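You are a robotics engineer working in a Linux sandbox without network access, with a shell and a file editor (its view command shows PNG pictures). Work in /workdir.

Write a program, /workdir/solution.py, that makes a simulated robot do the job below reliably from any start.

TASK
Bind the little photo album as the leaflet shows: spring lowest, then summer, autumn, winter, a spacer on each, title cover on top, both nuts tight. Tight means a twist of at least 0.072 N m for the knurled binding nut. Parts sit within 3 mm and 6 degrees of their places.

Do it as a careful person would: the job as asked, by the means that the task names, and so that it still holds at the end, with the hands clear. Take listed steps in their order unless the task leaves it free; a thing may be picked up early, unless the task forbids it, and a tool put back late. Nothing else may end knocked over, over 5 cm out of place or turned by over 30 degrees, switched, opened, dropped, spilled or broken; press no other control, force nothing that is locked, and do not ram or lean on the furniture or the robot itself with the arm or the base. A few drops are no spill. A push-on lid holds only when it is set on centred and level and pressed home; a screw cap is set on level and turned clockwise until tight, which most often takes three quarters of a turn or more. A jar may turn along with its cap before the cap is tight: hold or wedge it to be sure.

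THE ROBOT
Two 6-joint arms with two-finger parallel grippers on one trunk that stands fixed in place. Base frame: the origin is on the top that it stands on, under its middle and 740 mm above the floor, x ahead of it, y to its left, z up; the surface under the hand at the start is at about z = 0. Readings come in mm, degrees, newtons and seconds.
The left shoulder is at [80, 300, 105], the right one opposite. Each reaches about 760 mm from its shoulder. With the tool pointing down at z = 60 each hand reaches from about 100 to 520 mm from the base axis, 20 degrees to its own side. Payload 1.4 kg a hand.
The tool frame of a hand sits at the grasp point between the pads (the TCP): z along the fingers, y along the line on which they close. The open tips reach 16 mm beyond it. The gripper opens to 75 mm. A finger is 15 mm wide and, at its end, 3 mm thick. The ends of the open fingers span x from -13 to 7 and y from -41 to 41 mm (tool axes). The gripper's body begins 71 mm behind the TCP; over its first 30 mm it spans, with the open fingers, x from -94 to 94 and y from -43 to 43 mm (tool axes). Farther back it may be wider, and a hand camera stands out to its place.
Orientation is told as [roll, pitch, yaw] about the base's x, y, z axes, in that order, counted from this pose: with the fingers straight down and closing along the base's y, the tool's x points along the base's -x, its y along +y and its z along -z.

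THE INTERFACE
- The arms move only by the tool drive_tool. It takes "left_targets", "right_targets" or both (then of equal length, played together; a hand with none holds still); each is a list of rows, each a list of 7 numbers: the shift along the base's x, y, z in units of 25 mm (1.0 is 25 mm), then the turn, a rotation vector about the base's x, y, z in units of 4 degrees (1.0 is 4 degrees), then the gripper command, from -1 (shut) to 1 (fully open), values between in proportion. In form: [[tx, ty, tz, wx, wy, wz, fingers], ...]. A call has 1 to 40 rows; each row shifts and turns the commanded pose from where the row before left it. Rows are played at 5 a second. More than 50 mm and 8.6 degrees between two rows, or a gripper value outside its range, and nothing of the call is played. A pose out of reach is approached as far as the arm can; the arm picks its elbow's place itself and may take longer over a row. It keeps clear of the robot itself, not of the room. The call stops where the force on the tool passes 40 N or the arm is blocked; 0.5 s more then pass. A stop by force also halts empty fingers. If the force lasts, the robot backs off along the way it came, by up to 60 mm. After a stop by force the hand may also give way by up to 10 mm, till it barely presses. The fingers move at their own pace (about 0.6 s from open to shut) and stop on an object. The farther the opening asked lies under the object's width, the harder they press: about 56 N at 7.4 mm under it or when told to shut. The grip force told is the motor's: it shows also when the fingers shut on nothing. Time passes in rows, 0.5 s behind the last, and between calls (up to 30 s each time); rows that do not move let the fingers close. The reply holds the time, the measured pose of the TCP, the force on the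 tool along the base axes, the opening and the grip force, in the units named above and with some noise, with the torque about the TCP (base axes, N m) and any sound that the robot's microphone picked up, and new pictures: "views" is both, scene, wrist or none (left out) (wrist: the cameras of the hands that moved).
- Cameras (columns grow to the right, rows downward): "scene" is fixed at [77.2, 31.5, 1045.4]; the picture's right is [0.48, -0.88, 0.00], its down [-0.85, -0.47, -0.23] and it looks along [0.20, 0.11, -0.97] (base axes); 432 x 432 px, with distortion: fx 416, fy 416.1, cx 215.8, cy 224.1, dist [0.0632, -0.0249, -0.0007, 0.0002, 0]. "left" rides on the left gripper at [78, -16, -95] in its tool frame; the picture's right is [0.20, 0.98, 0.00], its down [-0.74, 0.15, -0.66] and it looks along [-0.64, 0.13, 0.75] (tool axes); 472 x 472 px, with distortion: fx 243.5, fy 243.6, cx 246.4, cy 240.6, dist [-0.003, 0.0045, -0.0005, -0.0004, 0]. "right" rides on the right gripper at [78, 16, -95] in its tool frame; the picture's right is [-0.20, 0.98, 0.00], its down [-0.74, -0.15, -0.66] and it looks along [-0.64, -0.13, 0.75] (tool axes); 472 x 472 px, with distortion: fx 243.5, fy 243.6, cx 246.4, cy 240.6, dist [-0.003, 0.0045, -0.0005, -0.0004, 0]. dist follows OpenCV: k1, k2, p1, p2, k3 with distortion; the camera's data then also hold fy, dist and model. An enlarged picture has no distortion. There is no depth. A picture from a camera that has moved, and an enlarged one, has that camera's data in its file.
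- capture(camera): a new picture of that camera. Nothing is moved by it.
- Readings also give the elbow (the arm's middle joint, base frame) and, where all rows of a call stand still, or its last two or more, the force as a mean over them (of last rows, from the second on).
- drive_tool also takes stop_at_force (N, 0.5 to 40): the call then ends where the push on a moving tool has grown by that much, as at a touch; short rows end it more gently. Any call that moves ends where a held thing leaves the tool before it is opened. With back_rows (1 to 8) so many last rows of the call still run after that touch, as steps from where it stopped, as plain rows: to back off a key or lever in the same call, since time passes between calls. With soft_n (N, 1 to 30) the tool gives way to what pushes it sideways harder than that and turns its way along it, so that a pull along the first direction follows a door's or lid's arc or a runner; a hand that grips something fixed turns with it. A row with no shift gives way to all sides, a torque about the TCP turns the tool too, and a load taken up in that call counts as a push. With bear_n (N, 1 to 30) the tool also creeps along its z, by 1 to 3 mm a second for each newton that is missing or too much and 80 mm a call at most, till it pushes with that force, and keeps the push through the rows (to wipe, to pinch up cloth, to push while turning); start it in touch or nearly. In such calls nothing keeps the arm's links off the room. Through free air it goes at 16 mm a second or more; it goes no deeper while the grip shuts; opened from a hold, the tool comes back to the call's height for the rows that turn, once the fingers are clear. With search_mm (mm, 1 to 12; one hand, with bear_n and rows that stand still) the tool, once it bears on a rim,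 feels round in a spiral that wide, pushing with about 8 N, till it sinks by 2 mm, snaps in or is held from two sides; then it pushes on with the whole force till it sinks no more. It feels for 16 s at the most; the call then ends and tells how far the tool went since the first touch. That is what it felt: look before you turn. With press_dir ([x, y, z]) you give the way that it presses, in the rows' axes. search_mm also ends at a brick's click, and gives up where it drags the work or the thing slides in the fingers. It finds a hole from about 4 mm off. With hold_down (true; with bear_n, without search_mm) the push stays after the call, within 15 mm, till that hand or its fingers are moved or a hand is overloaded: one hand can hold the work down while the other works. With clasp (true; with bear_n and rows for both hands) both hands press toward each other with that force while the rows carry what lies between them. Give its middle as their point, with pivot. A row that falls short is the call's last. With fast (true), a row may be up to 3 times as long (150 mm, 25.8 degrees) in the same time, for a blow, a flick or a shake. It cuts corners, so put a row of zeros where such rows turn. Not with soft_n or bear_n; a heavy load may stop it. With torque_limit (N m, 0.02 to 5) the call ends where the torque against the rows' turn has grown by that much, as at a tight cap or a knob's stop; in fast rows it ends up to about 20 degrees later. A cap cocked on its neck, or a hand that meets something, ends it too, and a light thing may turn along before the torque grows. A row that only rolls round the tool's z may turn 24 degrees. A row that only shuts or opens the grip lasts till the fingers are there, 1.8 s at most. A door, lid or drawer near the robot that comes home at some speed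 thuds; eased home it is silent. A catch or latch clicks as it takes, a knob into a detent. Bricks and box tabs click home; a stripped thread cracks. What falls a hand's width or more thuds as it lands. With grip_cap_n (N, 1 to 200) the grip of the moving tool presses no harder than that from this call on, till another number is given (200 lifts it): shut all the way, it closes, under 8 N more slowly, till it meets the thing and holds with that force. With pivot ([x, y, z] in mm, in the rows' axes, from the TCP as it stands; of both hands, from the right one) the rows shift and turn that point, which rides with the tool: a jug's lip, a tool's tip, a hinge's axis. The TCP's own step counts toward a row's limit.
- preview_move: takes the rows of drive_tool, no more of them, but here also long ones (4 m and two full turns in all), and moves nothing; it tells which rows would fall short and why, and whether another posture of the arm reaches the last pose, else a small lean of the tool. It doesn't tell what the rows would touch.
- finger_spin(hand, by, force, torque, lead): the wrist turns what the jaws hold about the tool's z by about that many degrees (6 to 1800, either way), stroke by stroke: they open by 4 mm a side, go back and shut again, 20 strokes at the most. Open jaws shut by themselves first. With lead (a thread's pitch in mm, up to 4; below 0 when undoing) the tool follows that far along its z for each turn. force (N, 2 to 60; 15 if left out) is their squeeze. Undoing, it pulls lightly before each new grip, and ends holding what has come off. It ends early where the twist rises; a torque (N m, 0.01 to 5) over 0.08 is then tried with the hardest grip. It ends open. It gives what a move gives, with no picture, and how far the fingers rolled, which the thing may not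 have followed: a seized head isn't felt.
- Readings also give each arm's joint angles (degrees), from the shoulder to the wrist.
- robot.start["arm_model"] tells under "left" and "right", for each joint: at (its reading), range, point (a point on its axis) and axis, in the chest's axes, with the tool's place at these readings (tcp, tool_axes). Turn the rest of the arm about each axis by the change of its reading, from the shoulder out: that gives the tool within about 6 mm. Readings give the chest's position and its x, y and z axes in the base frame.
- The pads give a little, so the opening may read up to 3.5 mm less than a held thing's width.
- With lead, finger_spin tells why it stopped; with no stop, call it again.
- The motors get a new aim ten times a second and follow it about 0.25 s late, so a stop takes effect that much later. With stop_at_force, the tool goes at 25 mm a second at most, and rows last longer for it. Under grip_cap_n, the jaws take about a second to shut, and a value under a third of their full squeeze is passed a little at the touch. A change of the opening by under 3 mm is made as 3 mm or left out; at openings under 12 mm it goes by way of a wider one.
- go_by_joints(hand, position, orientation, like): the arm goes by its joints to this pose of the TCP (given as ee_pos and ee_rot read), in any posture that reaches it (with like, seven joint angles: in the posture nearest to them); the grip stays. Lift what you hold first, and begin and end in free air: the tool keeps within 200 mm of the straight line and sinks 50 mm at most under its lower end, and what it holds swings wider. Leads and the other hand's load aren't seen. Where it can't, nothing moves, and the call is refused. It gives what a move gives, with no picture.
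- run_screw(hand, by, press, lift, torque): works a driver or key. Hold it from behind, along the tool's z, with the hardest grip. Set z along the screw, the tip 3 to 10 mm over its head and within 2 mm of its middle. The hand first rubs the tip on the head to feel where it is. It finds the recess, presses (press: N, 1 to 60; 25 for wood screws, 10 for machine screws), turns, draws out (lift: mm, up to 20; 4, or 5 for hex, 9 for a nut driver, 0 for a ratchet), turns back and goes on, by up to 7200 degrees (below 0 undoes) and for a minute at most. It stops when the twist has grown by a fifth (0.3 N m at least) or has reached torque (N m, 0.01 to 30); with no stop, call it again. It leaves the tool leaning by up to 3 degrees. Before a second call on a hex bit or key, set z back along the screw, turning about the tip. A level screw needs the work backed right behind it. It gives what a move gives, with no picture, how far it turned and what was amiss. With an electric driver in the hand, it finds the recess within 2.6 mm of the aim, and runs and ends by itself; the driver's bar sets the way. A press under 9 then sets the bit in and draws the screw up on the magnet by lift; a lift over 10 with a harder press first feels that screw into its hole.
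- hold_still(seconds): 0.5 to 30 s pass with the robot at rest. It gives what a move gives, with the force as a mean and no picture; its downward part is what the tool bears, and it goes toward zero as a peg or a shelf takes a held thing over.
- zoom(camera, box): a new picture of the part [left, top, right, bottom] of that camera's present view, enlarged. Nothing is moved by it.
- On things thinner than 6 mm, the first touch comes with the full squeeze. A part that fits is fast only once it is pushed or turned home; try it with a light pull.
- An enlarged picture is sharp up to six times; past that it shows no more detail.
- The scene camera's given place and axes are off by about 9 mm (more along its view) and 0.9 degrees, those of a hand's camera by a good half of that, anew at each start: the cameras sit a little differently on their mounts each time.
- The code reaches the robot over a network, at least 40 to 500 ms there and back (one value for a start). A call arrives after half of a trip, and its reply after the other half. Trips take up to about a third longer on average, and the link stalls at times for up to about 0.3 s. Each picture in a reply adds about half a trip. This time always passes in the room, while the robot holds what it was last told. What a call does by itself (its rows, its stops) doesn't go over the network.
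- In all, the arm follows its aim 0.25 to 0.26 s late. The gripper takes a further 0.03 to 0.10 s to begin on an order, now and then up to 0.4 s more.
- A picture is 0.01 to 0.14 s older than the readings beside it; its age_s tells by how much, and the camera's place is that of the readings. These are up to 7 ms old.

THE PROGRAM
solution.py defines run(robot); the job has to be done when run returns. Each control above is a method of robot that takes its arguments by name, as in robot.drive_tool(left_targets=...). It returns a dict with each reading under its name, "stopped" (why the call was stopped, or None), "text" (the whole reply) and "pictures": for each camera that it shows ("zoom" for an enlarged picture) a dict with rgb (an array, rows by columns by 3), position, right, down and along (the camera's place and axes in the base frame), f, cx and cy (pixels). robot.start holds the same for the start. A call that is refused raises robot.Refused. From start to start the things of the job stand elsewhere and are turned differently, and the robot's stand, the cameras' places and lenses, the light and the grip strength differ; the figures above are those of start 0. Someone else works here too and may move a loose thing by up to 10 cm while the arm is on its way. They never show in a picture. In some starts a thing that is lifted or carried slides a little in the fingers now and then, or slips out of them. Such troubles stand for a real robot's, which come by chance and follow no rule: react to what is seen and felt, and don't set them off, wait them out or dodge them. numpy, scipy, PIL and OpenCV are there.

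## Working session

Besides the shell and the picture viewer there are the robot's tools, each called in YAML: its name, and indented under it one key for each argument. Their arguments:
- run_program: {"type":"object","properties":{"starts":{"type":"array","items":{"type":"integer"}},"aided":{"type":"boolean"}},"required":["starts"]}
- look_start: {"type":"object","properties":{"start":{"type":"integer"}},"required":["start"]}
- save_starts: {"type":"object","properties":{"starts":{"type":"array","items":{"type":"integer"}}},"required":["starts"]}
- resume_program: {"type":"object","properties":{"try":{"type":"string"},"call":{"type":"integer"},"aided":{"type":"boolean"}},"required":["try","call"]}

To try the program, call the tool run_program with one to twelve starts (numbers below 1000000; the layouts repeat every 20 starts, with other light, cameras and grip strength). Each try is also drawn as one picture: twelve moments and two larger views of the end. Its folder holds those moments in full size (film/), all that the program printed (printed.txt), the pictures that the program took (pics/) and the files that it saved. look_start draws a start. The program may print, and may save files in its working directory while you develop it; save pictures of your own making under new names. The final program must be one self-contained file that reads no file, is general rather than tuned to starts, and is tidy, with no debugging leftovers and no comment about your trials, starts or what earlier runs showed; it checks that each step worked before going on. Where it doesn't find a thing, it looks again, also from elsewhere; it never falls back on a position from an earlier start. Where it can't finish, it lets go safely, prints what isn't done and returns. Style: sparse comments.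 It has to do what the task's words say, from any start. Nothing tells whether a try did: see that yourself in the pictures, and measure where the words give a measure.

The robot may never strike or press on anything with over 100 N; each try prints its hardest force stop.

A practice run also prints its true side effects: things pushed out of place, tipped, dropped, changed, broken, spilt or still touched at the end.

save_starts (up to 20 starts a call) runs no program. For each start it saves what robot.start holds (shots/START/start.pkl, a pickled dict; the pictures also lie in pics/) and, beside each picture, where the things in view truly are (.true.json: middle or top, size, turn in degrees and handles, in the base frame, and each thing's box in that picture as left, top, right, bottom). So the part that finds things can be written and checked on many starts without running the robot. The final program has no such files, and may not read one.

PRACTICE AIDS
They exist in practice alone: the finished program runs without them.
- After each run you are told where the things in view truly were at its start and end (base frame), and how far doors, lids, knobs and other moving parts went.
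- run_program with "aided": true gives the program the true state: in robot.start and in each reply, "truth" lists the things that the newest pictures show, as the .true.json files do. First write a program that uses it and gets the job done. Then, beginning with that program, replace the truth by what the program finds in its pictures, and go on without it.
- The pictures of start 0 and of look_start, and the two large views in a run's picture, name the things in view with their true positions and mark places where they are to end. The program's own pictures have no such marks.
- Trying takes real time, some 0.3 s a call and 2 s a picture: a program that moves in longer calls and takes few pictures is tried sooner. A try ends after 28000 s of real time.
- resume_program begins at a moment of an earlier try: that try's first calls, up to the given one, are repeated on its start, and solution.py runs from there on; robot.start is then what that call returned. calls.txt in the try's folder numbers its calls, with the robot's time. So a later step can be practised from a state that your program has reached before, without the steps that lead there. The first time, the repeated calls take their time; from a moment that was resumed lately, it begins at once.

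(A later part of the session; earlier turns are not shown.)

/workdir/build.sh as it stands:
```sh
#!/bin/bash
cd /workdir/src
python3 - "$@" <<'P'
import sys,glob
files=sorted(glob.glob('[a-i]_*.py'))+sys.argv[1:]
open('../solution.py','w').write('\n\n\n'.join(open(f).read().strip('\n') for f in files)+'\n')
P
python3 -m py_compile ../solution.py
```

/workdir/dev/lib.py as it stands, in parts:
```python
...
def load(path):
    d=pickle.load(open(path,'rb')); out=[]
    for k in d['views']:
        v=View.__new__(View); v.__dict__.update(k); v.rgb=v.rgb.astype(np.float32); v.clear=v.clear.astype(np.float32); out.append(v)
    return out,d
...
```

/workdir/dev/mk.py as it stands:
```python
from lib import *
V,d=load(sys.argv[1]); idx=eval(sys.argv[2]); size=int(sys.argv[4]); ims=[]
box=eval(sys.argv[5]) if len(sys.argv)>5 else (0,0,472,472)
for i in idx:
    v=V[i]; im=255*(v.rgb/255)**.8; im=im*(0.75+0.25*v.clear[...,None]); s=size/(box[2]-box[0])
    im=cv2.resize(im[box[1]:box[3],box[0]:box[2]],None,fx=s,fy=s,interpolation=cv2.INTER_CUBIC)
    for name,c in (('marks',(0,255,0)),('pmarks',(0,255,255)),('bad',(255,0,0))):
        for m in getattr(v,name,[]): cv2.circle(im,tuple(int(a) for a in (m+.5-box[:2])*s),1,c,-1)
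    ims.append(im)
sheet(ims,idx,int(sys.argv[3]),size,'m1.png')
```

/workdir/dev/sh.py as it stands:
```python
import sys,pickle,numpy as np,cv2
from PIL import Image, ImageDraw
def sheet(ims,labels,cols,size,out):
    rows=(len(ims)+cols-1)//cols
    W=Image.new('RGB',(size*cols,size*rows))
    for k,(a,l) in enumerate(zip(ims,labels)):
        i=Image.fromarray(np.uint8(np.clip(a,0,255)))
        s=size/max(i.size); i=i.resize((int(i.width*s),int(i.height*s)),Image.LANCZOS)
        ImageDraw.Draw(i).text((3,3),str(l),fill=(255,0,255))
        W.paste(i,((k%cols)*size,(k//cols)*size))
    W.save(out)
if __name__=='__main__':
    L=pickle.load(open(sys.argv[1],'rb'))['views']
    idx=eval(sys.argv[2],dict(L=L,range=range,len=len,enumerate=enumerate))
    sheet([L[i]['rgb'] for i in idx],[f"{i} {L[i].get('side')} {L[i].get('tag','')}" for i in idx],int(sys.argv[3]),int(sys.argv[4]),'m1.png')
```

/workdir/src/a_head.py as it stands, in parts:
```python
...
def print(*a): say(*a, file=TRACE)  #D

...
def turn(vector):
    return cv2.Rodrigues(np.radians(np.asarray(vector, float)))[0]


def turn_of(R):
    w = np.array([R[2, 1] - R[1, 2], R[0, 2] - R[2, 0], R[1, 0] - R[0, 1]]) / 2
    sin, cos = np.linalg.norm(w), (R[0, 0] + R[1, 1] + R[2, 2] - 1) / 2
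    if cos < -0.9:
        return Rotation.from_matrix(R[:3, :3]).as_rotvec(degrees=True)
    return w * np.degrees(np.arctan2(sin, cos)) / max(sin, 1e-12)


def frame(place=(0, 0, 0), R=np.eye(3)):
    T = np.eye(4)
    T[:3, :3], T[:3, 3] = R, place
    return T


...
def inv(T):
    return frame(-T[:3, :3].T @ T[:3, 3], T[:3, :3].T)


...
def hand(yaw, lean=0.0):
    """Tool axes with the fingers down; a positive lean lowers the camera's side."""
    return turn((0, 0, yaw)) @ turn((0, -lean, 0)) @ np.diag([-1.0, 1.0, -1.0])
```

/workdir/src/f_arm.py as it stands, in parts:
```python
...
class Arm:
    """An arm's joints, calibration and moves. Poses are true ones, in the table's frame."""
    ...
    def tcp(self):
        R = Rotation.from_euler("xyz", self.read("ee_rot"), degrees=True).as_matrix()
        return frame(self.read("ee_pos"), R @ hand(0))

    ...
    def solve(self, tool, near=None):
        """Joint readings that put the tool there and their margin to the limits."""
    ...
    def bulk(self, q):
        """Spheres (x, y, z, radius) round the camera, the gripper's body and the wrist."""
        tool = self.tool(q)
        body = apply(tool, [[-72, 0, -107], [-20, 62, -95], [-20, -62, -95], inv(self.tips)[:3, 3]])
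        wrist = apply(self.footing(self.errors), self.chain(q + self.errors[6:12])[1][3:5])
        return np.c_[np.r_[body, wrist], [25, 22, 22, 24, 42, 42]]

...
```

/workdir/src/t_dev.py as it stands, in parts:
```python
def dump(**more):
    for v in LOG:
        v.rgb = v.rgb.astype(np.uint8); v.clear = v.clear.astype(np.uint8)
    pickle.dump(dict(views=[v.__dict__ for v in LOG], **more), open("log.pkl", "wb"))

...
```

```bash
cd /workdir; grep -v "settle\|jig " runs/023_start5/trace.txt | cut -c1-220 | head -90
```

```text
TRUE [('title ', [302.0, -98.0, 33.0], -90.0, 0), ('knurle', [245.0, -438.0, 6.0], 2.0, 90), ('knurle', [209.0, -393.0, 6.0], 87.0, 90), ('back c', [302.0, -99.0, 26.0], -90.0, 0)]
STATE 427
   nuts 0 [array([ -59., -403.]), array([ -95., -359.]), array([ -20., -132.])]
inspect 1 [(13, 52), (4, 20), (2, 16)] [ -31.02 -114.42    5.81   -0.36   -0.22    1.97] 0.22 [(0.22, 'S'), (0.22, 85), (0.21, 84), (0.21, 'S')]
inspect 3 [(20, 52), (3, 20), (10, 18)] [ -25.69 -103.31   16.88 -120.05   14.31  120.07] 0.33 [(0.32, 164), (0.3, 174), (0.3, 174), (0.28, 28)]
LOST nut [ 271.98 -198.54   12.  ]
   nuts 4 [array([ 324., -110.])]
   nuts 5 []
   nuts 6 [array([ -95., -356.]), array([ -59., -402.])]
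inspect 7 [(44, 52), (0, 0), (11, 18)] [ -95.02 -359.81    7.5     2.37   90.35   -2.37] 0.8 [(0.82, 175), (0.82, 175), (0.8, 175), (0.8, 175)]
plan nut right 38 -4.984183078446067 150.0 False True 24.62764385434339
   nut 8 [(51, 52), (14, 20), (16, 18)] [-0.36  0.03 -0.41] 0.87
   nut 9 [(47, 52), (18, 20), (18, 18)] [ 0.65  0.12 -0.28] 89.9 0.91
   grip error [-14.47   0.69 -55.75] [0.06 0.24 0.09]
   nut 10 [(44, 52), (18, 20), (18, 18)] [ 0.07 -0.53  0.3 ] 89.9 0.89
   grip error [-12.24   0.28 -51.05] [-0.23  0.19  0.37]
   nut 11 [(44, 52), (19, 20), (18, 18)] [-0.19  0.23 -0.59] 89.9 0.9
   grip error [-12.8   -1.13 -49.99] [-0.11  0.04  0.29]
   nut 12 [(45, 52), (18, 20), (18, 18)] [-0.49  0.2   0.3 ] 89.7 0.89
   grip error [-12.48  -2.78 -45.87] [-0.08 -0.04  0.25]
   nut 13 [(49, 52), (14, 20), (8, 16)] [-1.03  0.81  1.27] 89.8 0.81
   grip error [-0.16 -1.6  -3.34] [-0.1   0.01 -0.12]
LOST nut [ 187.64 -423.09    8.09]
   nuts 14 [array([ -96., -359.]), array([ -61., -404.])]
inspect 15 [(44, 52), (0, 0), (13, 18)] [ -94.69 -359.89    6.62    2.19   90.08   -2.19] 0.82 [(0.83, 175), (0.82, 175), (0.8, 175), (0.79, 175)]
plan nut right 63 -4.755414556958331 150.0 False True 24.902707714461965
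   nut 16 [(51, 52), (12, 20), (15, 18)] [-0.47  0.32  0.27] 0.85
   nut 17 [(47, 52), (19, 20), (17, 18)] [0.22 0.01 0.28] 89.8 0.92
   grip error [-12.89   0.07 -52.5 ] [-0.19 -0.13 -0.  ]
   nut 18 [(44, 52), (18, 20), (18, 18)] [-0.11 -0.18 -0.3 ] 89.7 0.89
   grip error [-12.32  -1.01 -49.17] [-0.24 -0.1  -0.02]
   nut 19 [(45, 52), (18, 20), (17, 18)] [-0.17  0.03  0.08] 89.6 0.89
   grip error [-12.12  -0.87 -48.74] [-0.27 -0.06 -0.01]
   nut 20 [(49, 52), (15, 20), (12, 16)] [-0.73  0.61  0.89] 89.7 0.86
   grip error [-1.37 -1.65 -5.32] [-0.02  0.26  0.17]
   nut 21 [(48, 52), (16, 20), (10, 16)] [-0.91  0.29  0.39] 89.7 0.86
   grip error [-1.47 -1.34 -2.32] [-0.1   0.23  0.13]
LOST nut [ 187.15 -422.96    8.23]
   nuts 22 [array([-103., -358.])]
inspect 23 [(51, 53), (16, 20), (14, 17)] [ -95.59 -359.25    7.82 -126.18    3.21  125.49] 0.9 [(0.9, 175), (0.9, 175), (0.9, 175), (0.9, 175)]
plan nut right 88 -4.851597387948942 150.0 False True 25.312144490426558
   nut 24 [(51, 53), (15, 20), (13, 17)] [-0.05 -0.49 -0.37] 0.88
   nut 25 [(49, 52), (18, 20), (15, 16)] [-0.37  0.02  0.19] 90.3 0.93
   grip error [ -0.59  -0.01 -14.27] [-0.03  0.08  0.13]
   nut 26 [(48, 52), (13, 20), (8, 16)] [0.02 0.8  0.3 ] 90.3 0.78
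   grip error [-0.73 -0.51 -2.88] [-0.33  0.06  0.14]
   nut 27 [(46, 52), (14, 20), (8, 16)] [-0.34 -0.03  0.13] 90.3 0.78
   grip error [-0.77 -0.41 -2.52] [-0.35  0.08  0.14]
   nut 28 [(49, 52), (14, 20), (4, 16)] [-0.32  0.07  0.19] 90.1 0.78
   grip error [-0.87 -0.33 -2.08] [-0.36  0.1   0.14]
   nut 29 [(46, 52), (14, 20), (5, 16)] [-0.21  0.06  0.03] 90.1 0.76
   grip error [-0.87 -0.25 -1.89] [-0.38  0.12  0.14]
LOST nut [ 187.16 -422.94    8.28]
   nuts 30 [array([-104., -358.])]
inspect 31 [(50, 52), (17, 20), (15, 16)] [ -95.57 -359.62    7.78 -126.26    3.46  125.22] 0.92 [(0.92, 175), (0.92, 175), (0.91, 175), (0.91, 175)]
plan nut right 113 -5.061987181996528 150.0 False True 25.474444101036855
   nut 32 [(51, 52), (16, 20), (15, 16)] [-0.02 -0.25 -0.16] 0.91
   nut 33 [(49, 52), (18, 20), (14, 16)] [-0.13  0.17  0.05] 90.4 0.93
   grip error [ -0.5    0.03 -14.27] [ 0.15 -0.04  0.15]
   nut 34 [(49, 52), (14, 20), (11, 16)] [-0.4   0.82  0.25] 90.3 0.84
   grip error [ 1.19  0.66 -4.76] [-0.15 -0.01  0.21]
   nut 35 [(49, 52), (17, 20), (10, 16)] [-0.07 -0.08  0.08] 90.1 0.88
   grip error [ 1.27  0.79 -4.53] [-0.17  0.01  0.21]
   nut 36 [(49, 52), (19, 20), (11, 16)] [-0.21 -0.02  0.02] 90.0 0.91
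   grip error [ 1.31  0.88 -4.28] [-0.17  0.02  0.24]
   nut 37 [(50, 52), (16, 20), (10, 16)] [-0.46  0.07  0.26] 89.9 0.86
   grip error [ 1.14  0.87 -3.85] [-0.19  0.03  0.24]
LOST nut [ 187.14 -423.05    8.28]
   nuts 38 [array([-105., -358.])]
inspect 39 [(51, 52), (15, 20), (14, 16)] [ -96.09 -359.25    8.06    2.31   89.51   -2.31] 0.89 [(0.89, 175), (0.89, 175), (0.89, 175), (0.89, 175)]
plan nut right 138 -4.915017746561493 150.0 False True 25.47074055106517
   nut 40 [(51, 52), (19, 20), (15, 16)] [-0.11 -0.24 -0.27] 0.96
   nut 41 [(50, 52), (14, 20), (15, 16)] [ 0.17 -0.19 -0.02] 89.6 0.88
   grip error [ -0.26   0.02 -14.61] [ 0.19 -0.11 -0.05]
   nut 42 [(50, 52), (15, 20), (9, 16)] [-0.41  0.62  0.35] 89.8 0.84
   grip error [ 1.41  0.2  -4.1 ] [-0.16 -0.05  0.03]
   nut 43 [(49, 52), (15, 20), (10, 16)] [-0.04  0.01 -0.03] 89.9 0.84
   grip error [ 1.54  0.32 -4.03] [-0.18 -0.03  0.03]
   nut 44 [(50, 52), (18, 20), (8, 16)] [-0.58  0.16  0.41] 90.1 0.89
   grip error [ 1.26  0.33 -3.36] [-0.19 -0.02  0.03]
   nut 45 [(50, 52), (15, 20), (10, 16)] [ 0.31 -0.06 -0.17] 90.1 0.86
   grip error [ 1.54  0.49 -3.55] [-0.2  -0.    0.03]
LOST nut [ 187.26 -423.04    8.33]
   nuts 46 [array([-104., -358.])]
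inspect 47 [(50, 52), (16, 20), (14, 16)] [ -96.2  -359.34    7.9  -126.22    3.22  125.45] 0.9 [(0.94, 175), (0.92, 175), (0.9, 175), (0.9, 175)]
plan nut right 147 -94.85727320818404 180.0 False False 89.64859179159666
   nut 48 [(51, 52), (16, 20), (14, 16)] [ 0.35  0.06 -0.08] 0.91
   nut 49 [(50, 52), (15, 20), (15, 16)] [ 0.3  -0.63 -0.17] 90.3 0.89
   grip error [  0.89  -3.54 -14.06] [-23.45 -23.03 -86.76]
   nut 50 [(50, 52), (18, 20), (16, 16)] [ 0.13  0.08 -0.03] 90.4 0.93
```

```bash
cd /workdir; grep -v "jig " runs/023_start5/trace.txt | cut -c1-150 | sed -n 10,62p; grep -n "stopped\|plan nut\|LOST" runs/023_start5/trace.txt | cut -c1-200 | tail -22; cd dev; python3 mk.py ../runs/023_start5/log.pkl "[0,1,3,4,8,9,13,29]" 4 380; ls ../m1.png m1.png
```

```text
inspect 7 [(44, 52), (0, 0), (11, 18)] [ -95.02 -359.81    7.5     2.37   90.35   -2.37] 0.8 [(0.82, 175), (0.82, 175), (0.8, 175), (0.8, 175)]
plan nut right 38 -4.984183078446067 150.0 False True 24.62764385434339
   nut 8 [(51, 52), (14, 20), (16, 18)] [-0.36  0.03 -0.41] 0.87
      settle [-8.23  1.88 44.  ] [ 0.04  0.19 -0.33]
      settle [-7.32  1.19 43.72] [ 0.    0.2  -0.04]
      settle [-7.32  1.29 43.72] [ 0.    0.2  -0.04]
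      settle [-7.32  1.29 43.72] [ 0.    0.2  -0.04]
      settle [-7.42  1.3  43.62] [ 0.    0.2  -0.04]
   nut 9 [(47, 52), (18, 20), (18, 18)] [ 0.65  0.12 -0.28] 89.9 0.91
   grip error [-14.47   0.69 -55.75] [0.06 0.24 0.09]
      settle [-8.26  1.38 43.4 ] [ 0.01  0.24 -0.11]
      settle [-8.27  0.98 42.9 ] [ 0.    0.2  -0.04]
      settle [-8.27  0.98 42.9 ] [ 0.    0.2  -0.04]
      settle [-7.49  0.25 42.21] [0.   0.2  0.06]
      settle [-7.78  0.16 41.21] [0.   0.2  0.06]
      settle [-13.8    0.44  52.37] [ 0.25 -0.02 -0.09]
      settle [-13.83   0.54  52.26] [ 0.26  0.08 -0.09]
      settle [-13.83   0.54  52.16] [ 0.26  0.08 -0.09]
      settle [-13.92   0.54  52.16] [ 0.26  0.08 -0.09]
      settle [-14.71   0.48  50.56] [ 0.34  0.07 -0.14]
   nut 10 [(44, 52), (18, 20), (18, 18)] [ 0.07 -0.53  0.3 ] 89.9 0.89
   grip error [-12.24   0.28 -51.05] [-0.23  0.19  0.37]
      settle [-7.88  0.94 38.21] [ 0.4   0.16 -0.21]
      settle [-7.81  0.43 38.13] [ 0.34  0.07 -0.14]
      settle [-7.81  0.43 38.13] [ 0.34  0.07 -0.14]
      settle [-7.81  0.43 38.13] [ 0.34  0.07 -0.14]
      settle [-7.9   0.43 38.13] [ 0.34  0.07 -0.14]
      settle [-14.88   1.    50.25] [ 0.35  0.07 -0.24]
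      settle [-14.    -0.37  49.77] [ 0.16 -0.02 -0.14]
      settle [-14.    -0.27  49.77] [ 0.16 -0.02 -0.14]
      settle [-14.    -0.27  49.67] [ 0.16 -0.02 -0.14]
      settle [-14.1   -0.27  49.67] [ 0.16 -0.02 -0.14]
   nut 11 [(44, 52), (19, 20), (18, 18)] [-0.19  0.23 -0.59] 89.9 0.9
   grip error [-12.8   -1.13 -49.99] [-0.11  0.04  0.29]
      settle [-6.98 -0.56 37.57] [ 0.24  0.02 -0.19]
      settle [-6.93 -1.05 38.04] [ 0.25 -0.02 -0.09]
      settle [-7.03 -1.18 37.94] [ 0.16 -0.02 -0.14]
      settle [-7.03 -1.18 37.94] [ 0.16 -0.02 -0.14]
      settle [-7.13 -1.18 37.94] [ 0.16 -0.02 -0.14]
      settle [-14.1   -0.57  49.97] [ 0.25 -0.02 -0.09]
      settle [-12.9   -1.04  49.78] [ 0.16 -0.11 -0.14]
      settle [-13.2   -1.34  48.68] [ 0.16 -0.12 -0.14]
      settle [-13.32  -1.34  48.07] [ 0.16 -0.02 -0.14]
      settle [-12.6   -1.98  46.99] [ 0.16 -0.12 -0.14]
   nut 12 [(45, 52), (18, 20), (18, 18)] [-0.49  0.2   0.3 ] 89.7 0.89
   grip error [-12.48  -2.78 -45.87] [-0.08 -0.04  0.25]
      settle [-5.34 -2.34 33.84] [ 0.19 -0.05 -0.18]
      settle [-5.24 -2.95 34.57] [ 0.16 -0.12 -0.14]
      settle [-5.24 -2.95 34.47] [ 0.16 -0.12 -0.14]
      settle [-4.21 -2.98 29.97] [ 0.24 -0.12  0.01]
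      settle [-4.31 -3.09 29.97] [ 0.24 -0.12 -0.09]
      settle [-7.45 -1.14 21.72] [ 0.31 -0.32  0.06]
      settle [-2.49 -1.21  4.87] [-0.02 -0.08  0.17]
73:LOST nut [ 187.64 -423.09    8.09]
76:plan nut right 63 -4.755414556958331 150.0 False True 24.902707714461965
133:LOST nut [ 187.15 -422.96    8.23]
136:plan nut right 88 -4.851597387948942 150.0 False True 25.312144490426558
176:LOST nut [ 187.16 -422.94    8.28]
179:plan nut right 113 -5.061987181996528 150.0 False True 25.474444101036855
220:LOST nut [ 187.14 -423.05    8.28]
223:plan nut right 138 -4.915017746561493 150.0 False True 25.47074055106517
263:LOST nut [ 187.26 -423.04    8.33]
266:plan nut right 147 -94.85727320818404 180.0 False False 89.64859179159666
318:LOST nut [ 188.37 -423.74    7.69]
321:plan nut right 163 -5.111898633305173 150.0 False True 25.347674558593503
362:LOST nut [ 187.31 -423.26    8.15]
365:plan nut right 172 -94.77834994258036 180.0 False False 89.58351140705282
407:LOST nut [ 188.35 -423.62    7.86]
410:plan nut right 188 -5.176623089240007 150.0 False True 25.24069596762954
451:LOST nut [ 187.42 -423.04    8.24]
454:plan nut right 213 -4.684639094796511 150.0 False True 24.587165326025723
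511:LOST nut [ 187.11 -423.13    8.37]
514:plan nut right 235 -94.89574791127066 180.0 False False 89.60401211363823
548:stopped stopped in row 3 (right hand): the force on the tool passed its limit at 42 N (the readings are from after the stop); the commanded pose is now the measured one 25.9
560:LOST nut [ 190.18 -422.8     5.88]
../m1.png
m1.png
```

View /workdir/runs/023_start5/film.png

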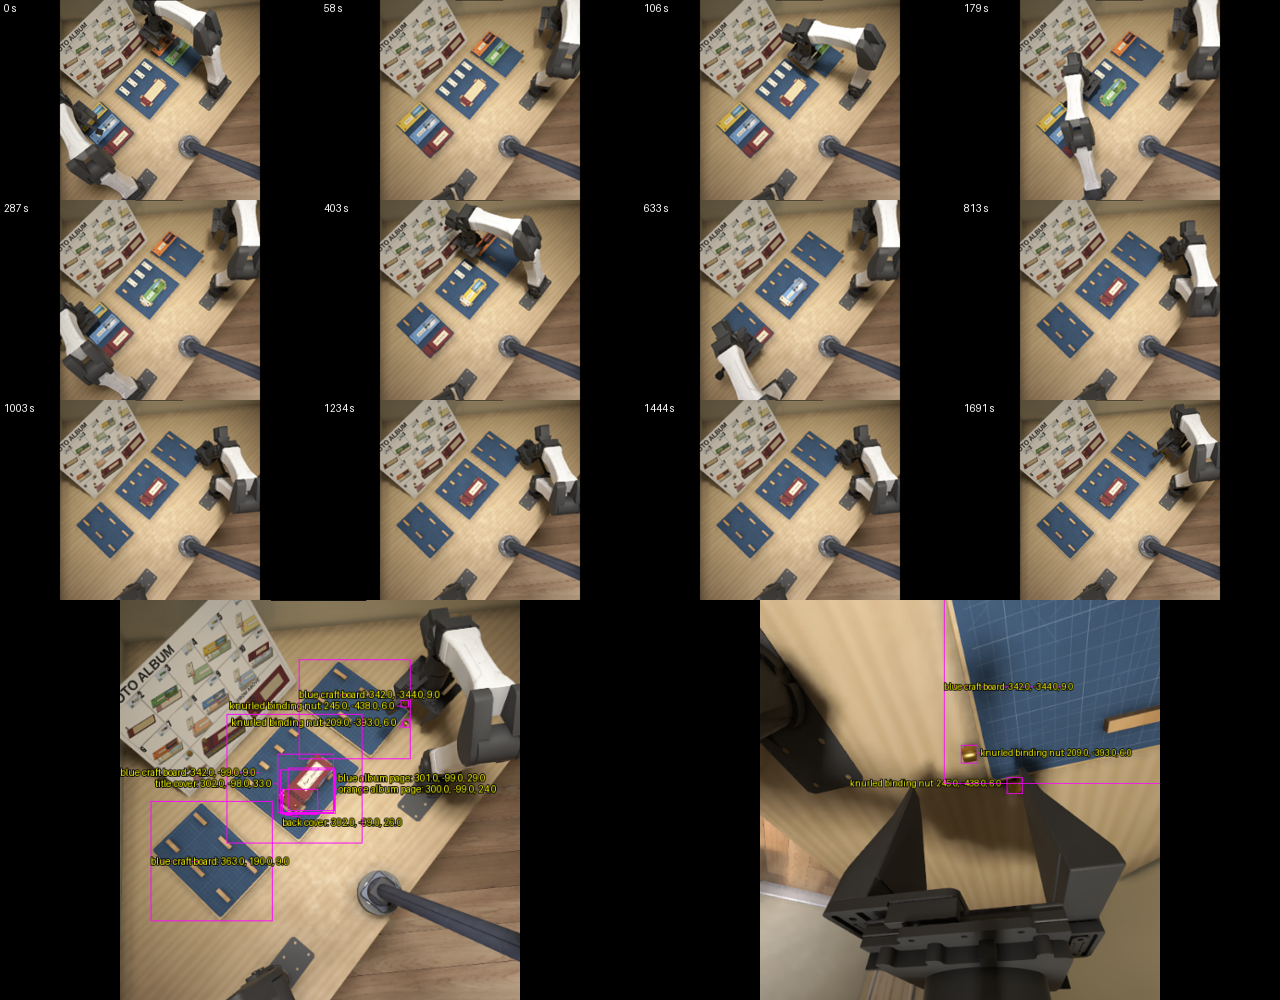

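View /workdir/dev/m1.png

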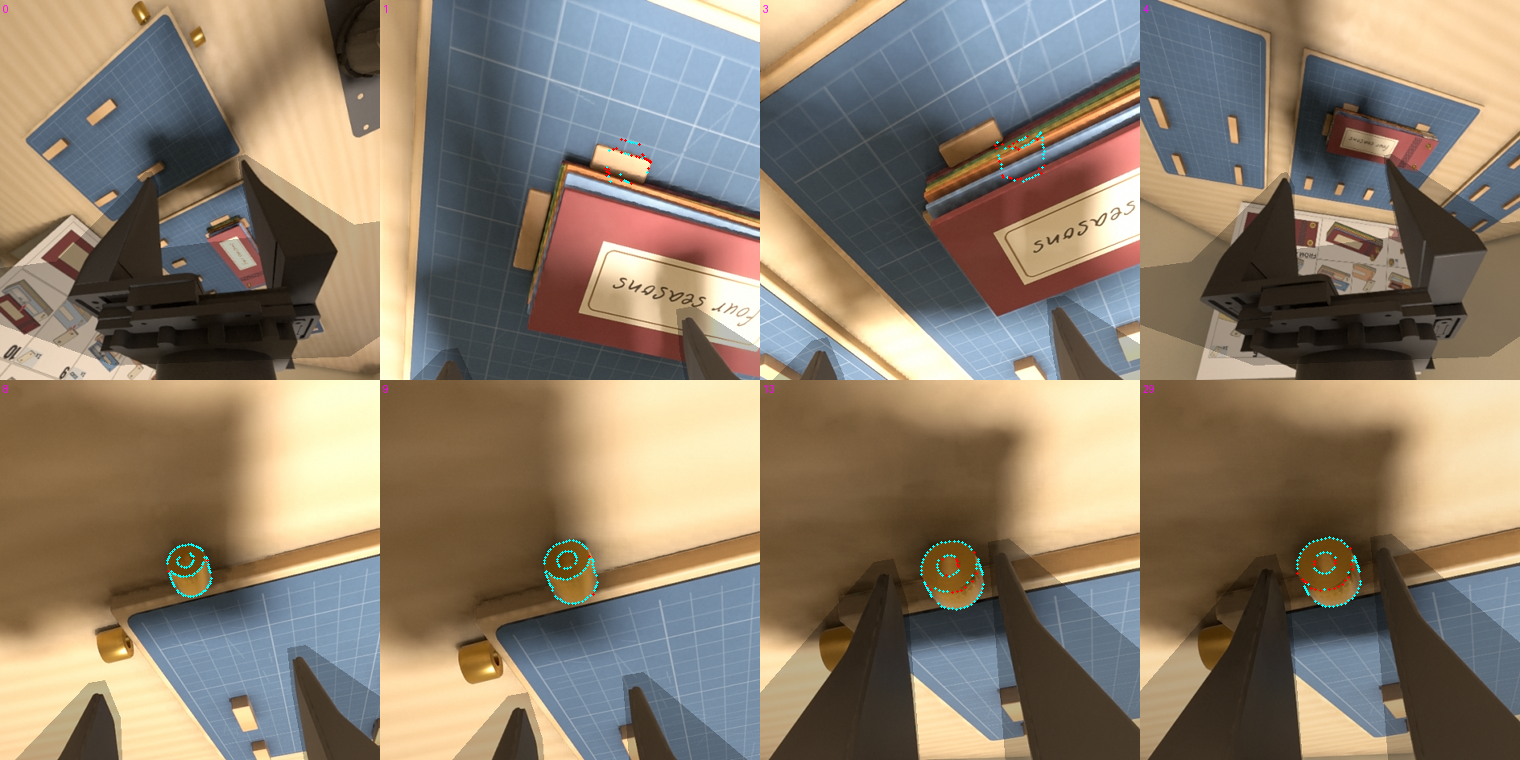

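```bash
cd /workdir; grep -v "jig " runs/023_start5/trace.txt | cut -c1-150 | sed -n '136,160p;266,300p;530,560p'; python3 - <<'E'
import json
for s in range(20):
    T=json.load(open(f'/workdir/shots/{s}/pics/000_scene.true.json'))['things']
    seen={}
    for c in ('scene','left','right'):
        for t in json.load(open(f'/workdir/shots/{s}/pics/000_{c}.true.json'))['things']:
            seen[(t['name'],tuple(t['centre']))]=t
    T=list(seen.values())
    b=min([t for t in T if 'board' in t['name']],key=lambda t:t['centre'][1])
    print(s,[t['centre'][1] for t in T if t['name']=='back cover'],b['centre'][:2],b['size'][:2],b['yaw'],[(t['centre'],t['yaw']) for t in T if 'nut' in t['name']])
E
```

```text
plan nut right 88 -4.851597387948942 150.0 False True 25.312144490426558
   nut 24 [(51, 53), (15, 20), (13, 17)] [-0.05 -0.49 -0.37] 0.88
      settle [ 6.03 -1.63  5.88] [ 0.3   0.25 -0.1 ]
      settle [ 2.11 -0.53  3.11] [-0.46 -0.05  0.47]
      settle [ 0.22 -0.61  1.01] [ 0.07  0.01 -0.03]
   nut 25 [(49, 52), (18, 20), (15, 16)] [-0.37  0.02  0.19] 90.3 0.93
   grip error [ -0.59  -0.01 -14.27] [-0.03  0.08  0.13]
      settle [-6.59  0.59 12.65] [ 0.09  0.07 -0.1 ]
      settle [-0.91  0.01  3.65] [ 0.33 -0.    0.12]
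      settle [-0.91  0.11  3.65] [ 0.33 -0.    0.12]
      settle [-0.91  0.11  3.65] [ 0.33 -0.    0.12]
      settle [-0.91  0.11  3.65] [ 0.33 -0.    0.12]
   nut 26 [(48, 52), (13, 20), (8, 16)] [0.02 0.8  0.3 ] 90.3 0.78
   grip error [-0.73 -0.51 -2.88] [-0.33  0.06  0.14]
      settle [-0.85 -0.43  2.86] [0.36 0.02 0.04]
      settle [-1.02 -0.59  3.25] [ 0.33 -0.    0.12]
      settle [-1.02 -0.59  3.15] [ 0.33 -0.    0.12]
      settle [-1.02 -0.59  3.15] [ 0.33 -0.    0.12]
      settle [-1.02 -0.59  3.15] [ 0.33 -0.    0.12]
   nut 27 [(46, 52), (14, 20), (8, 16)] [-0.34 -0.03  0.13] 90.3 0.78
   grip error [-0.77 -0.41 -2.52] [-0.35  0.08  0.14]
      settle [-0.63 -0.36  2.57] [0.38 0.04 0.05]
      settle [-0.68 -0.46  2.92] [ 0.33 -0.    0.12]
      settle [-0.68 -0.46  2.92] [ 0.33 -0.    0.12]
      settle [-0.68 -0.46  2.92] [ 0.33 -0.    0.12]
plan nut right 147 -94.85727320818404 180.0 False False 89.64859179159666
   nut 48 [(51, 52), (16, 20), (14, 16)] [ 0.35  0.06 -0.08] 0.91
      settle [-2.84  0.99 -0.31] [-24.88 -21.58  87.24]
      settle [-3.12  0.57  0.08] [-24.89 -21.61  87.24]
      settle [-3.12  0.57  0.08] [-24.89 -21.61  87.24]
      settle [-3.12  0.47  0.08] [-24.89 -21.61  87.24]
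      settle [-3.22  0.34  0.09] [-24.89 -21.56  86.78]
   nut 49 [(50, 52), (15, 20), (15, 16)] [ 0.3  -0.63 -0.17] 90.3 0.89
   grip error [  0.89  -3.54 -14.06] [-23.45 -23.03 -86.76]
      settle [-3.45  1.17  0.06] [-24.84 -21.53  86.76]
      settle [-3.42  0.86  0.45] [-24.89 -21.56  86.78]
      settle [-3.33  0.76  0.45] [-24.89 -21.56  86.78]
      settle [-3.33  0.76  0.55] [-24.89 -21.56  86.78]
      settle [-3.33  0.66  0.65] [-24.89 -21.56  86.78]
      settle [-3.24  0.63 14.65] [-24.95 -21.48  86.76]
      settle [-3.14  0.53 14.85] [-24.95 -21.48  86.76]
      settle [-3.14  0.53 14.85] [-24.95 -21.48  86.76]
      settle [-3.12  0.53 14.97] [-25.04 -21.55  86.74]
      settle [-3.12  0.43 14.97] [-25.04 -21.55  86.74]
   nut 50 [(50, 52), (18, 20), (16, 16)] [ 0.13  0.08 -0.03] 90.4 0.93
   grip error [  0.39  -3.29 -14.65] [-23.44 -23.14 -86.74]
      settle [-3.25  0.65 14.65] [-24.94 -21.51  86.74]
      settle [-3.15  0.34 15.09] [-25.04 -21.55  86.74]
      settle [-3.15  0.34 15.09] [-25.04 -21.55  86.74]
      settle [-3.15  0.34 15.09] [-25.04 -21.55  86.74]
      settle [-3.15  0.24 15.19] [-25.04 -21.55  86.74]
   nut 51 [(50, 52), (16, 20), (13, 16)] [-0.01  0.   -0.06] 90.4 0.9
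   grip error [  0.25  -3.26 -14.84] [-23.44 -23.16 -86.73]
      settle [-3.23  0.52 14.84] [-24.96 -21.51  86.73]
      settle [-3.46 -0.28 15.35] [-25.11 -21.47  86.71]
      settle [-3.56 -0.27 15.35] [-25.11 -21.47  86.71]
      settle [-3.56 -0.27 15.35] [-25.11 -21.47  86.71]
      settle [-3.56 -0.37 15.35] [-25.11 -21.47  86.71]
   nut 52 [(50, 52), (14, 20), (13, 16)] [-0.33  0.13  0.16] 90.4 0.86
   grip error [ -0.33  -3.44 -14.8 ] [-23.36 -23.23 -86.67]
      settle [-0.15 -0.44  3.13] [-0.22  0.08  0.03]
      settle [-0.15 -0.44  2.93] [-0.22  0.08  0.03]
      settle [-0.15 -0.44  2.83] [-0.22  0.08  0.13]
      settle [-0.37 -0.31  2.63] [-0.11  0.18  0.13]
   nut 91 [(47, 52), (0, 0), (0, 0)] [ 0.05 -0.42 -1.21] 89.6 0.9
   grip error [ 0.73  0.67 -3.54] [-0.05  0.   -0.04]
      settle [0.73 0.67 3.54] [-0.   -0.05  0.04]
      settle [-0.86  0.52  2.54] [0.28 0.05 0.14]
      settle [-0.88  0.55  2.14] [0.39 0.14 0.14]
      settle [-1.86  1.71  1.14] [0.49 0.23 0.14]
      settle [-1.67  1.47  1.13] [0.39 0.24 0.14]
   nut 92 [(44, 52), (0, 0), (0, 0)] [-0.78  0.93 -1.05] 89.5 0.85
   grip error [ 0.35  0.78 -2.73] [ 0.35  0.05 -0.06]
      settle [0.81 0.28 2.73] [0.08 0.34 0.06]
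      settle [-1.33  0.93  1.68] [0.31 0.45 0.14]
      settle [-1.03  0.92  1.48] [0.31 0.45 0.14]
      settle [-1.01  0.84  1.29] [0.38 0.04 0.14]
      settle [-0.91  0.84  1.29] [0.38 0.04 0.14]
stopped stopped in row 3 (right hand): the force on the tool passed its limit at 42 N (the readings are from after the stop); the commanded pose is no
   nut 93 [(27, 34), (0, 0), (0, 0)] [ 0.28 -1.43 -0.11] 89.5 0.79
   grip error [ 5.75 -4.45 -6.  ] [ 0.85  1.23 -0.39]
      settle [-3.96  6.1  -8.  ] [1.3  0.74 0.39]
      settle [-1.2   0.48 -6.59] [0.28 0.05 0.14]
      settle [ 2.32 -2.37 -2.26] [-0.26 -0.52 -0.06]
      settle [ 0.14 -0.8  -0.17] [-0.33 -0.11  0.04]
      settle [ 0.14 -0.8  13.83] [-0.33 -0.11  0.04]
      settle [ 0.98 -1.01  6.02] [-0.45 -0.4  -0.06]
      settle [ 0.87 -1.3   5.72] [-0.45 -0.4   0.04]
      settle [ 1.15 -1.11  5.31] [-0.44 -0.3   0.04]
      settle [ 1.13 -1.26  5.11] [-0.24 -0.22  0.04]
LOST nut [ 190.18 -422.8     5.88]
0 [113.0] [319.0, -167.0] [170.0, 244.0] -92.0 [([232.0, -114.0, 15.0], 55.0), ([218.0, -219.0, 15.0], 35.0)]
1 [-99.0] [349.0, -378.0] [170.0, 244.0] -96.0 [([232.0, -435.0, 15.0], -84.0), ([252.0, -328.0, 15.0], -92.0)]
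2 [-170.0] [341.0, -417.0] [170.0, 244.0] -92.0 [([288.0, -513.0, 6.0], -5.0), ([257.0, -469.0, 15.0], -58.0)]
3 [-170.0] [342.0, -415.0] [170.0, 244.0] -90.0 [([279.0, -500.0, 15.0], 120.0), ([207.0, -506.0, 6.0], 92.0)]
4 [184.0] [332.0, -72.0] [170.0, 244.0] -89.0 [([216.0, -51.0, 15.0], 16.0), ([253.0, -153.0, 15.0], 104.0)]
5 [-99.0] [342.0, -344.0] [170.0, 244.0] -90.0 [([209.0, -393.0, 6.0], 87.0)]
6 [184.0] [343.0, -64.0] [170.0, 244.0] -90.0 [([248.0, -4.0, 15.0], -80.0), ([258.0, -99.0, 15.0], -90.0)]
7 [-99.0] [323.0, -344.0] [170.0, 244.0] -88.0 [([227.0, -302.0, 15.0], -54.0), ([234.0, -422.0, 15.0], -156.0)]
8 [184.0] [337.0, -60.0] [170.0, 244.0] -91.0 [([277.0, -144.0, 15.0], -23.0), ([208.0, 12.0, 6.0], 87.0)]
9 [-170.0] [342.0, -415.0] [170.0, 244.0] -90.0 [([263.0, -486.0, 15.0], -29.0), ([233.0, -509.0, 6.0], 1.0)]
10 [-170.0] [325.0, -411.0] [170.0, 244.0] -94.0 [([238.0, -439.0, 15.0], -94.0)]
11 [184.0] [321.0, -96.0] [170.0, 244.0] -81.0 [([211.0, -67.0, 15.0], 151.0), ([211.0, -146.0, 15.0], 133.0)]
12 [184.0] [337.0, -66.0] [170.0, 244.0] -92.0 [([233.0, 5.0, 15.0], -35.0), ([216.0, -123.0, 15.0], 73.0)]
13 [-99.0] [328.0, -349.0] [170.0, 244.0] -88.0 [([220.0, -289.0, 15.0], 162.0), ([212.0, -410.0, 15.0], 159.0)]
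14 [-170.0] [342.0, -415.0] [170.0, 244.0] -90.0 [([466.0, -508.0, 6.0], -36.0), ([309.0, -512.0, 7.0], -2.0)]
15 [-170.0] [306.0, -406.0] [170.0, 244.0] -95.0 [([211.0, -347.0, 15.0], -116.0), ([258.0, -501.0, 6.0], -61.0)]
16 [-170.0] [342.0, -415.0] [170.0, 244.0] -90.0 [([282.0, -509.0, 6.0], 2.0), ([233.0, -385.0, 15.0], -165.0)]
17 [-170.0] [342.0, -415.0] [170.0, 244.0] -90.0 [([235.0, -454.0, 15.0], 95.0), ([283.0, -498.0, 15.0], 0.0)]
18 [-99.0] [332.0, -351.0] [170.0, 244.0] -91.0 [([214.0, -293.0, 15.0], -175.0), ([235.0, -425.0, 15.0], -95.0)]
19 [184.0] [337.0, -67.0] [170.0, 244.0] -85.0 [([268.0, -149.0, 15.0], -90.0), ([211.0, 1.0, 15.0], -21.0)]
```

```bash
cd /workdir; cat > src/x_prev.py <<'E'
def run(robot):
    arm = Arm(robot, "right")
    out = []
    def rows_for(tools):
        tcps = [arm.tcp()] + [t @ inv(arm.mount @ arm.tips) for t in tools]
        return [[*((b - a)[:3, 3] / 25).tolist(), *(turn_of(b @ inv(a)) / 4).tolist(), 0.0] for a, b in zip(tcps, tcps[1:])]
    k = 0
    for az, z in ((-30, 5), (20, 80)):
      for yaw in range(-120, 121, 30):
        for lean in (0, 15, 30, -15, -30):
            d = turn((0, 0, az))[:, 0]
            rs = np.arange(270, 84, -5)
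            tools = [frame(arm.base + 270 * d + [0, 0, z], hand(az, lean))] + [frame(arm.base + r * d + [0, 0, z], hand(az + yaw, lean)) for r in rs]
            r = robot.preview_move(right_targets=rows_for(tools))
            if k in (0, 22, 21): print({a: b for a, b in r.items() if a != "text"}, r["text"])
            k += 1
            out.append((az, z, yaw, lean, rs, r["text"], {a: b for a, b in r.items() if a != "text"}))
    pickle.dump(out, open("prev.pkl", "wb"))
E
./build.sh x_prev.py
```

```text
(no output)
```

run_program:
  starts: [5]

```text
start 5: the program ran to its end; ended at 22 s after 90 calls; force stops 0; side effects: none; picture: runs/024_start5/film.png
truly, at the start (base frame, mm): green album page middle [342.0, -344.0, 20.0], turned -90.0 degrees; spacer strip middle [417.0, -12.0, 19.0], turned -90.0 degrees; yellow album page middle [450.0, 185.0, 20.0], turned -93.0 degrees; spacer strip middle [417.0, -70.0, 19.0], turned -90.0 degrees; orange album page middle [429.0, -344.0, 20.0], turned -90.0 degrees; spacer strip middle [417.0, -128.0, 19.0], turned -90.0 degrees; blue album page middle [363.0, 190.0, 20.0], turned -93.0 degrees; spacer strip middle [417.0, -186.0, 19.0], turned -90.0 degrees; title cover middle [277.0, 195.0, 19.0], turned -93.0 degrees; knurled binding nut middle [209.0, -393.0, 6.0], turned 87.0 degrees; blue craft board middle [363.0, 190.0, 9.0], turned -93.0 degrees; blue craft board middle [342.0, -344.0, 9.0], turned -90.0 degrees; blue craft board middle [342.0, -99.0, 9.0], turned -90.0 degrees; back cover middle [302.0, -99.0, 26.0], turned -90.0 degrees; leaflet middle [607.0, -99.0, 133.0], turned -90.0 degrees
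truly, at the end (base frame, mm): green album page middle [342.0, -344.0, 20.0], turned -90.0 degrees; spacer strip middle [417.0, -12.0, 19.0], turned -90.0 degrees; yellow album page middle [450.0, 185.0, 20.0], turned -93.0 degrees; spacer strip middle [417.0, -70.0, 19.0], turned -90.0 degrees; orange album page middle [429.0, -344.0, 20.0], turned -90.0 degrees; spacer strip middle [417.0, -128.0, 19.0], turned -90.0 degrees; blue album page middle [363.0, 190.0, 20.0], turned -93.0 degrees; spacer strip middle [417.0, -186.0, 19.0], turned -90.0 degrees; title cover middle [277.0, 195.0, 19.0], turned -93.0 degrees; knurled binding nut middle [209.0, -393.0, 6.0], turned 87.0 degrees; blue craft board middle [363.0, 190.0, 9.0], turned -93.0 degrees; blue craft board middle [342.0, -344.0, 9.0], turned -90.0 degrees; blue craft board middle [342.0, -99.0, 9.0], turned -90.0 degrees; back cover middle [302.0, -99.0, 26.0], turned -90.0 degrees; leaflet middle [607.0, -99.0, 133.0], turned -90.0 degrees
```

```bash
cd /workdir; cut -c1-900 runs/024_start5/trace.txt | head -30
```

```text
{'stopped': None, 'right hand would fall short': "row 27, 28, 29, 30, 31, 32, 33, 34, 35, 36, 37, 38, 39 (row 27: the arm would meet the robot's body; short by 4.0 mm and 0.0 degrees; no clear posture reaches the last pose from here)", 'pictures': {}} right hand would fall short: row 27, 28, 29, 30, 31, 32, 33, 34, 35, 36, 37, 38, 39 (row 27: the arm would meet the robot's body; short by 4.0 mm and 0.0 degrees; no clear posture reaches the last pose from here)
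{'stopped': None, 'right hand would fall short': "row 17, 18, 19, 20, 21, 22, 23, 24, 25, 26, 27, 28, 29, 30, 31, 32, 33, 34, 35, 36, 37, 38, 39 (row 17: the arm would meet the robot's body; short by 4.0 mm and 0.0 degrees; no clear posture reaches the last pose from here)", 'pictures': {}} right hand would fall short: row 17, 18, 19, 20, 21, 22, 23, 24, 25, 26, 27, 28, 29, 30, 31, 32, 33, 34, 35, 36, 37, 38, 39 (row 17: the arm would meet the robot's body; short by 4.0 mm and 0.0 degrees; no clear posture reaches the last pose from here)
{'stopped': None, 'right hand would fall short': "row 15, 16, 17, 18, 19, 20, 21, 22, 23, 24, 25, 26, 27, 28, 29, 30, 31, 32, 33, 34, 35, 36, 37, 38, 39 (row 15: the arm would meet the robot's body; short by 7.0 mm and 0.0 degrees; no clear posture reaches the last pose from here)", 'pictures': {}} right hand would fall short: row 15, 16, 17, 18, 19, 20, 21, 22, 23, 24, 25, 26, 27, 28, 29, 30, 31, 32, 33, 34, 35, 36, 37, 38, 39 (row 15: the arm would meet the robot's body; short by 7.0 mm and 0.0 degrees; no clear posture reaches the last pose from here)
```

```bash
cd /workdir/dev; cat > pv.py <<'E'
from lib import *
import re
out=pickle.load(open('../runs/024_start5/prev.pkl','rb'))
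class R: start=pickle.load(open('/workdir/shots/5/start.pkl','rb'))
arm=Arm(R,'right'); print(arm.base,arm.pivots[:3], arm.limits.tolist())
tab={}; data=[]
for az,z,yaw,lean,rs,text,d in out:
    m=re.search(r'\(row (\d+): ([^;]*); short by ([\d.]+) mm',text)
    if not m: s='  ok '
    else:
        row=int(m[1]); r=rs[max(row-2,0)]+float(m[3]); s=f"{r:4.0f}{'B' if 'body' in m[2] else 'L' if 'limit' in m[2] else '?'}"
        if 'body' in m[2] and row>2: data.append((az,z,yaw,lean,r))
        if s[-1]=='?': print(text[-200:])
    tab.setdefault((az,z,lean),[]).append(s)
for k,v in tab.items(): print(str(k).ljust(15),' '.join(v))
pickle.dump(data,open('pv.pkl','wb'))
for az,z,yaw,lean,r in data[::4]:
    T=frame(arm.base+r*turn((0,0,az))[:,0]+[0,0,z],hand(az+yaw,lean)); q,m=arm.solve(T)
    B=arm.bulk(q); print(z,yaw,lean,round(r),round(m),(np.linalg.norm(B[:,:2]-arm.base[:2],axis=1)-B[:,3]).round(),B[:,2].round())
E
python3 pv.py
```

```text
[  59.9 -299.9    0. ] [[  59.9 -299.9   64.4]
 [  79.9 -299.7  105.3]
 [ 198.2 -298.9  341.4]] [[-148.0, 173.0], [-88.0, 118.0], [2.0, 175.0], [-88.0, 88.0], [2.0, 178.0], [-118.0, 118.0]]
23, 24, 25, 26, 27, 28, 29, 30, 31, 32, 33, 34, 35, 36, 37, 38, 39 (row 2: joint 6 at its end (1 is at the shoulder); short by 2.0 mm and 3.0 degrees; no clear posture reaches the last pose from here)
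3, 24, 25, 26, 27, 28, 29, 30, 31, 32, 33, 34, 35, 36, 37, 38, 39 (row 2: joint 6 at its end (1 is at the shoulder); short by 3.0 mm and 15.0 degrees; no clear posture reaches the last pose from here)
23, 24, 25, 26, 27, 28, 29, 30, 31, 32, 33, 34, 35, 36, 37, 38, 39 (row 2: joint 6 at its end (1 is at the shoulder); short by 3.0 mm and 3.0 degrees; no clear posture reaches the last pose from here)
3, 24, 25, 26, 27, 28, 29, 30, 31, 32, 33, 34, 35, 36, 37, 38, 39 (row 2: joint 6 at its end (1 is at the shoulder); short by 3.0 mm and 16.0 degrees; no clear posture reaches the last pose from here)
23, 24, 25, 26, 27, 28, 29, 30, 31, 32, 33, 34, 35, 36, 37, 38, 39 (row 2: joint 6 at its end (1 is at the shoulder); short by 2.0 mm and 3.0 degrees; no clear posture reaches the last pose from here)
3, 24, 25, 26, 27, 28, 29, 30, 31, 32, 33, 34, 35, 36, 37, 38, 39 (row 2: joint 6 at its end (1 is at the shoulder); short by 2.0 mm and 16.0 degrees; no clear posture reaches the last pose from here)
rt: row 1, 2, 27, 28, 29, 30, 31, 32, 33, 34, 35, 36, 37, 38, 39 (row 1: joint 4 at its end (1 is at the shoulder); short by 80.0 mm and 23.0 degrees; no clear posture reaches the last pose from here)
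right hand would fall short: row 33, 34, 35, 36, 37, 38, 39 (row 33: joint 4, 6 at its end (1 is at the shoulder); short by 7.0 mm and 0.0 degrees; no clear posture reaches the last pose from here)
right hand would fall short: row 1, 2, 35, 36, 37, 38, 39 (row 1: joint 4 at its end (1 is at the shoulder); short by 80.0 mm and 23.0 degrees; no clear posture reaches the last pose from here)
right hand would fall short: row 1, 2, 37, 38, 39 (row 1: joint 4 at its end (1 is at the shoulder); short by 80.0 mm and 23.0 degrees; no clear posture reaches the last pose from here)
short: row 1, 2, 3, 4, 5, 6, 7, 8, 9, 10, 11, 12, 13, 14, 15, 16 (row 1: joint 4 at its end (1 is at the shoulder); short by 80.0 mm and 23.0 degrees; another posture of the arm reaches the last pose)
, 6, 7, 8, 9, 10, 11, 12, 13, 14, 15, 16, 17, 18, 19, 20, 21, 22 (row 1: joint 4 at its end (1 is at the shoulder); short by 80.0 mm and 23.0 degrees; another posture of the arm reaches the last pose)
short: row 1, 2, 3, 4, 5, 6, 7, 8, 9, 10, 11, 12, 13, 14, 15, 16 (row 1: joint 4 at its end (1 is at the shoulder); short by 80.0 mm and 23.0 degrees; another posture of the arm reaches the last pose)
right hand would fall short: row 1, 2, 37, 38, 39 (row 1: joint 4 at its end (1 is at the shoulder); short by 80.0 mm and 23.0 degrees; no clear posture reaches the last pose from here)
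right hand would fall short: row 33, 34, 35, 36, 37, 38, 39 (row 33: joint 4, 6 at its end (1 is at the shoulder); short by 6.0 mm and 0.0 degrees; no clear posture reaches the last pose from here)
right hand would fall short: row 1, 2, 34, 35, 36, 37, 38, 39 (row 1: joint 4 at its end (1 is at the shoulder); short by 80.0 mm and 23.0 degrees; no clear posture reaches the last pose from here)
23, 24, 25, 26, 27, 28, 29, 30, 31, 32, 33, 34, 35, 36, 37, 38, 39 (row 2: joint 6 at its end (1 is at the shoulder); short by 2.0 mm and 3.0 degrees; no clear posture reaches the last pose from here)
3, 24, 25, 26, 27, 28, 29, 30, 31, 32, 33, 34, 35, 36, 37, 38, 39 (row 2: joint 6 at its end (1 is at the shoulder); short by 3.0 mm and 15.0 degrees; no clear posture reaches the last pose from here)
rt: row 1, 2, 27, 28, 29, 30, 31, 32, 33, 34, 35, 36, 37, 38, 39 (row 1: joint 4 at its end (1 is at the shoulder); short by 80.0 mm and 23.0 degrees; no clear posture reaches the last pose from here)
(-30, 5, 0)      149B  132B  118B  107B  163B  156B  118B  128B  151B
(-30, 5, 15)     272?  132B  133B  123B  199B  176B  131B  132B  273?
(-30, 5, 30)     273?  130B  138B  130B  212B  202B  134B  131B  273?
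(-30, 5, -15)    185B  136B  114B   97B  130B  133B   99B  122B  143B
(-30, 5, -30)    186B  140B  114B   90B   94B  102B  103B  111B  126B
(20, 80, 0)      130B  116B  110B   ok   110B   97B  110B  115B  130B
(20, 80, 15)     272?  118B  117B   93B  157B  130B  118B  118B  272?
(20, 80, 30)     272?  122?  126B  105B  203B  157B  127B  121?  273?
(20, 80, -15)    143B  113B  104B   ok    ok    ok   103B  113B  143B
(20, 80, -30)    350?  350?  350?  350?  350?  350?  350?  350?  350?
5 -120 0 149 15 [104. 177.  64. 186.  91. 130.] [112. 100. 100. 115. 261. 187.]
5 -90 15 132 26 [113. 172.  48. 156.  91. 130.] [127. 102. 102.  91. 267. 192.]
5 -60 0 118 27 [141. 160.  67.  96. 103. 143.] [112. 100. 100. 115. 261. 187.]
5 -60 -30 114 24 [174. 180. 105.  99. 202. 204.] [ 62.  77.  77. 139. 207. 123.]
5 -30 -15 97 27 [163. 147. 107.  51. 157. 177.] [ 90.  92.  92. 131. 241. 160.]
5 0 30 212 21 [196. 170. 170.  67.  80. 151.] [134.  97.  97.  62. 249. 205.]
5 30 15 176 29 [188. 127. 188.  63. 113. 168.] [127. 102. 102.  91. 265. 201.]
5 60 0 118 27 [141.  67. 160.  64. 103. 143.] [112. 100. 100. 115. 261. 187.]
5 60 -30 103 24 [165.  97. 169.  59. 194. 195.] [ 62.  77.  77. 139. 207. 123.]
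5 90 -15 122 26 [131.  52. 167.  92. 121. 148.] [ 90.  92.  92. 131. 243. 164.]
5 120 -30 126 19 [ 96.  25. 149.  96. 107. 123.] [ 62.  77.  77. 139. 212. 130.]
80 -90 15 118 6 [100. 158.  34. 145.  77. 116.] [202. 177. 177. 166. 342. 267.]
80 -60 30 126 10 [106. 152.  35. 114.  64. 107.] [209. 172. 172. 137. 334. 262.]
80 0 0 110 13 [157. 122. 122.  12. 112. 151.] [187. 175. 175. 190. 336. 262.]
80 30 15 130 19 [143.  85. 144.  26.  67. 122.] [202. 177. 177. 166. 340. 276.]
80 60 30 127 10 [107.  36. 153.  87.  64. 108.] [209. 172. 172. 137. 334. 262.]
80 90 -15 113 8 [124.  45. 158.  84. 114. 141.] [165. 167. 167. 206. 318. 238.]
```

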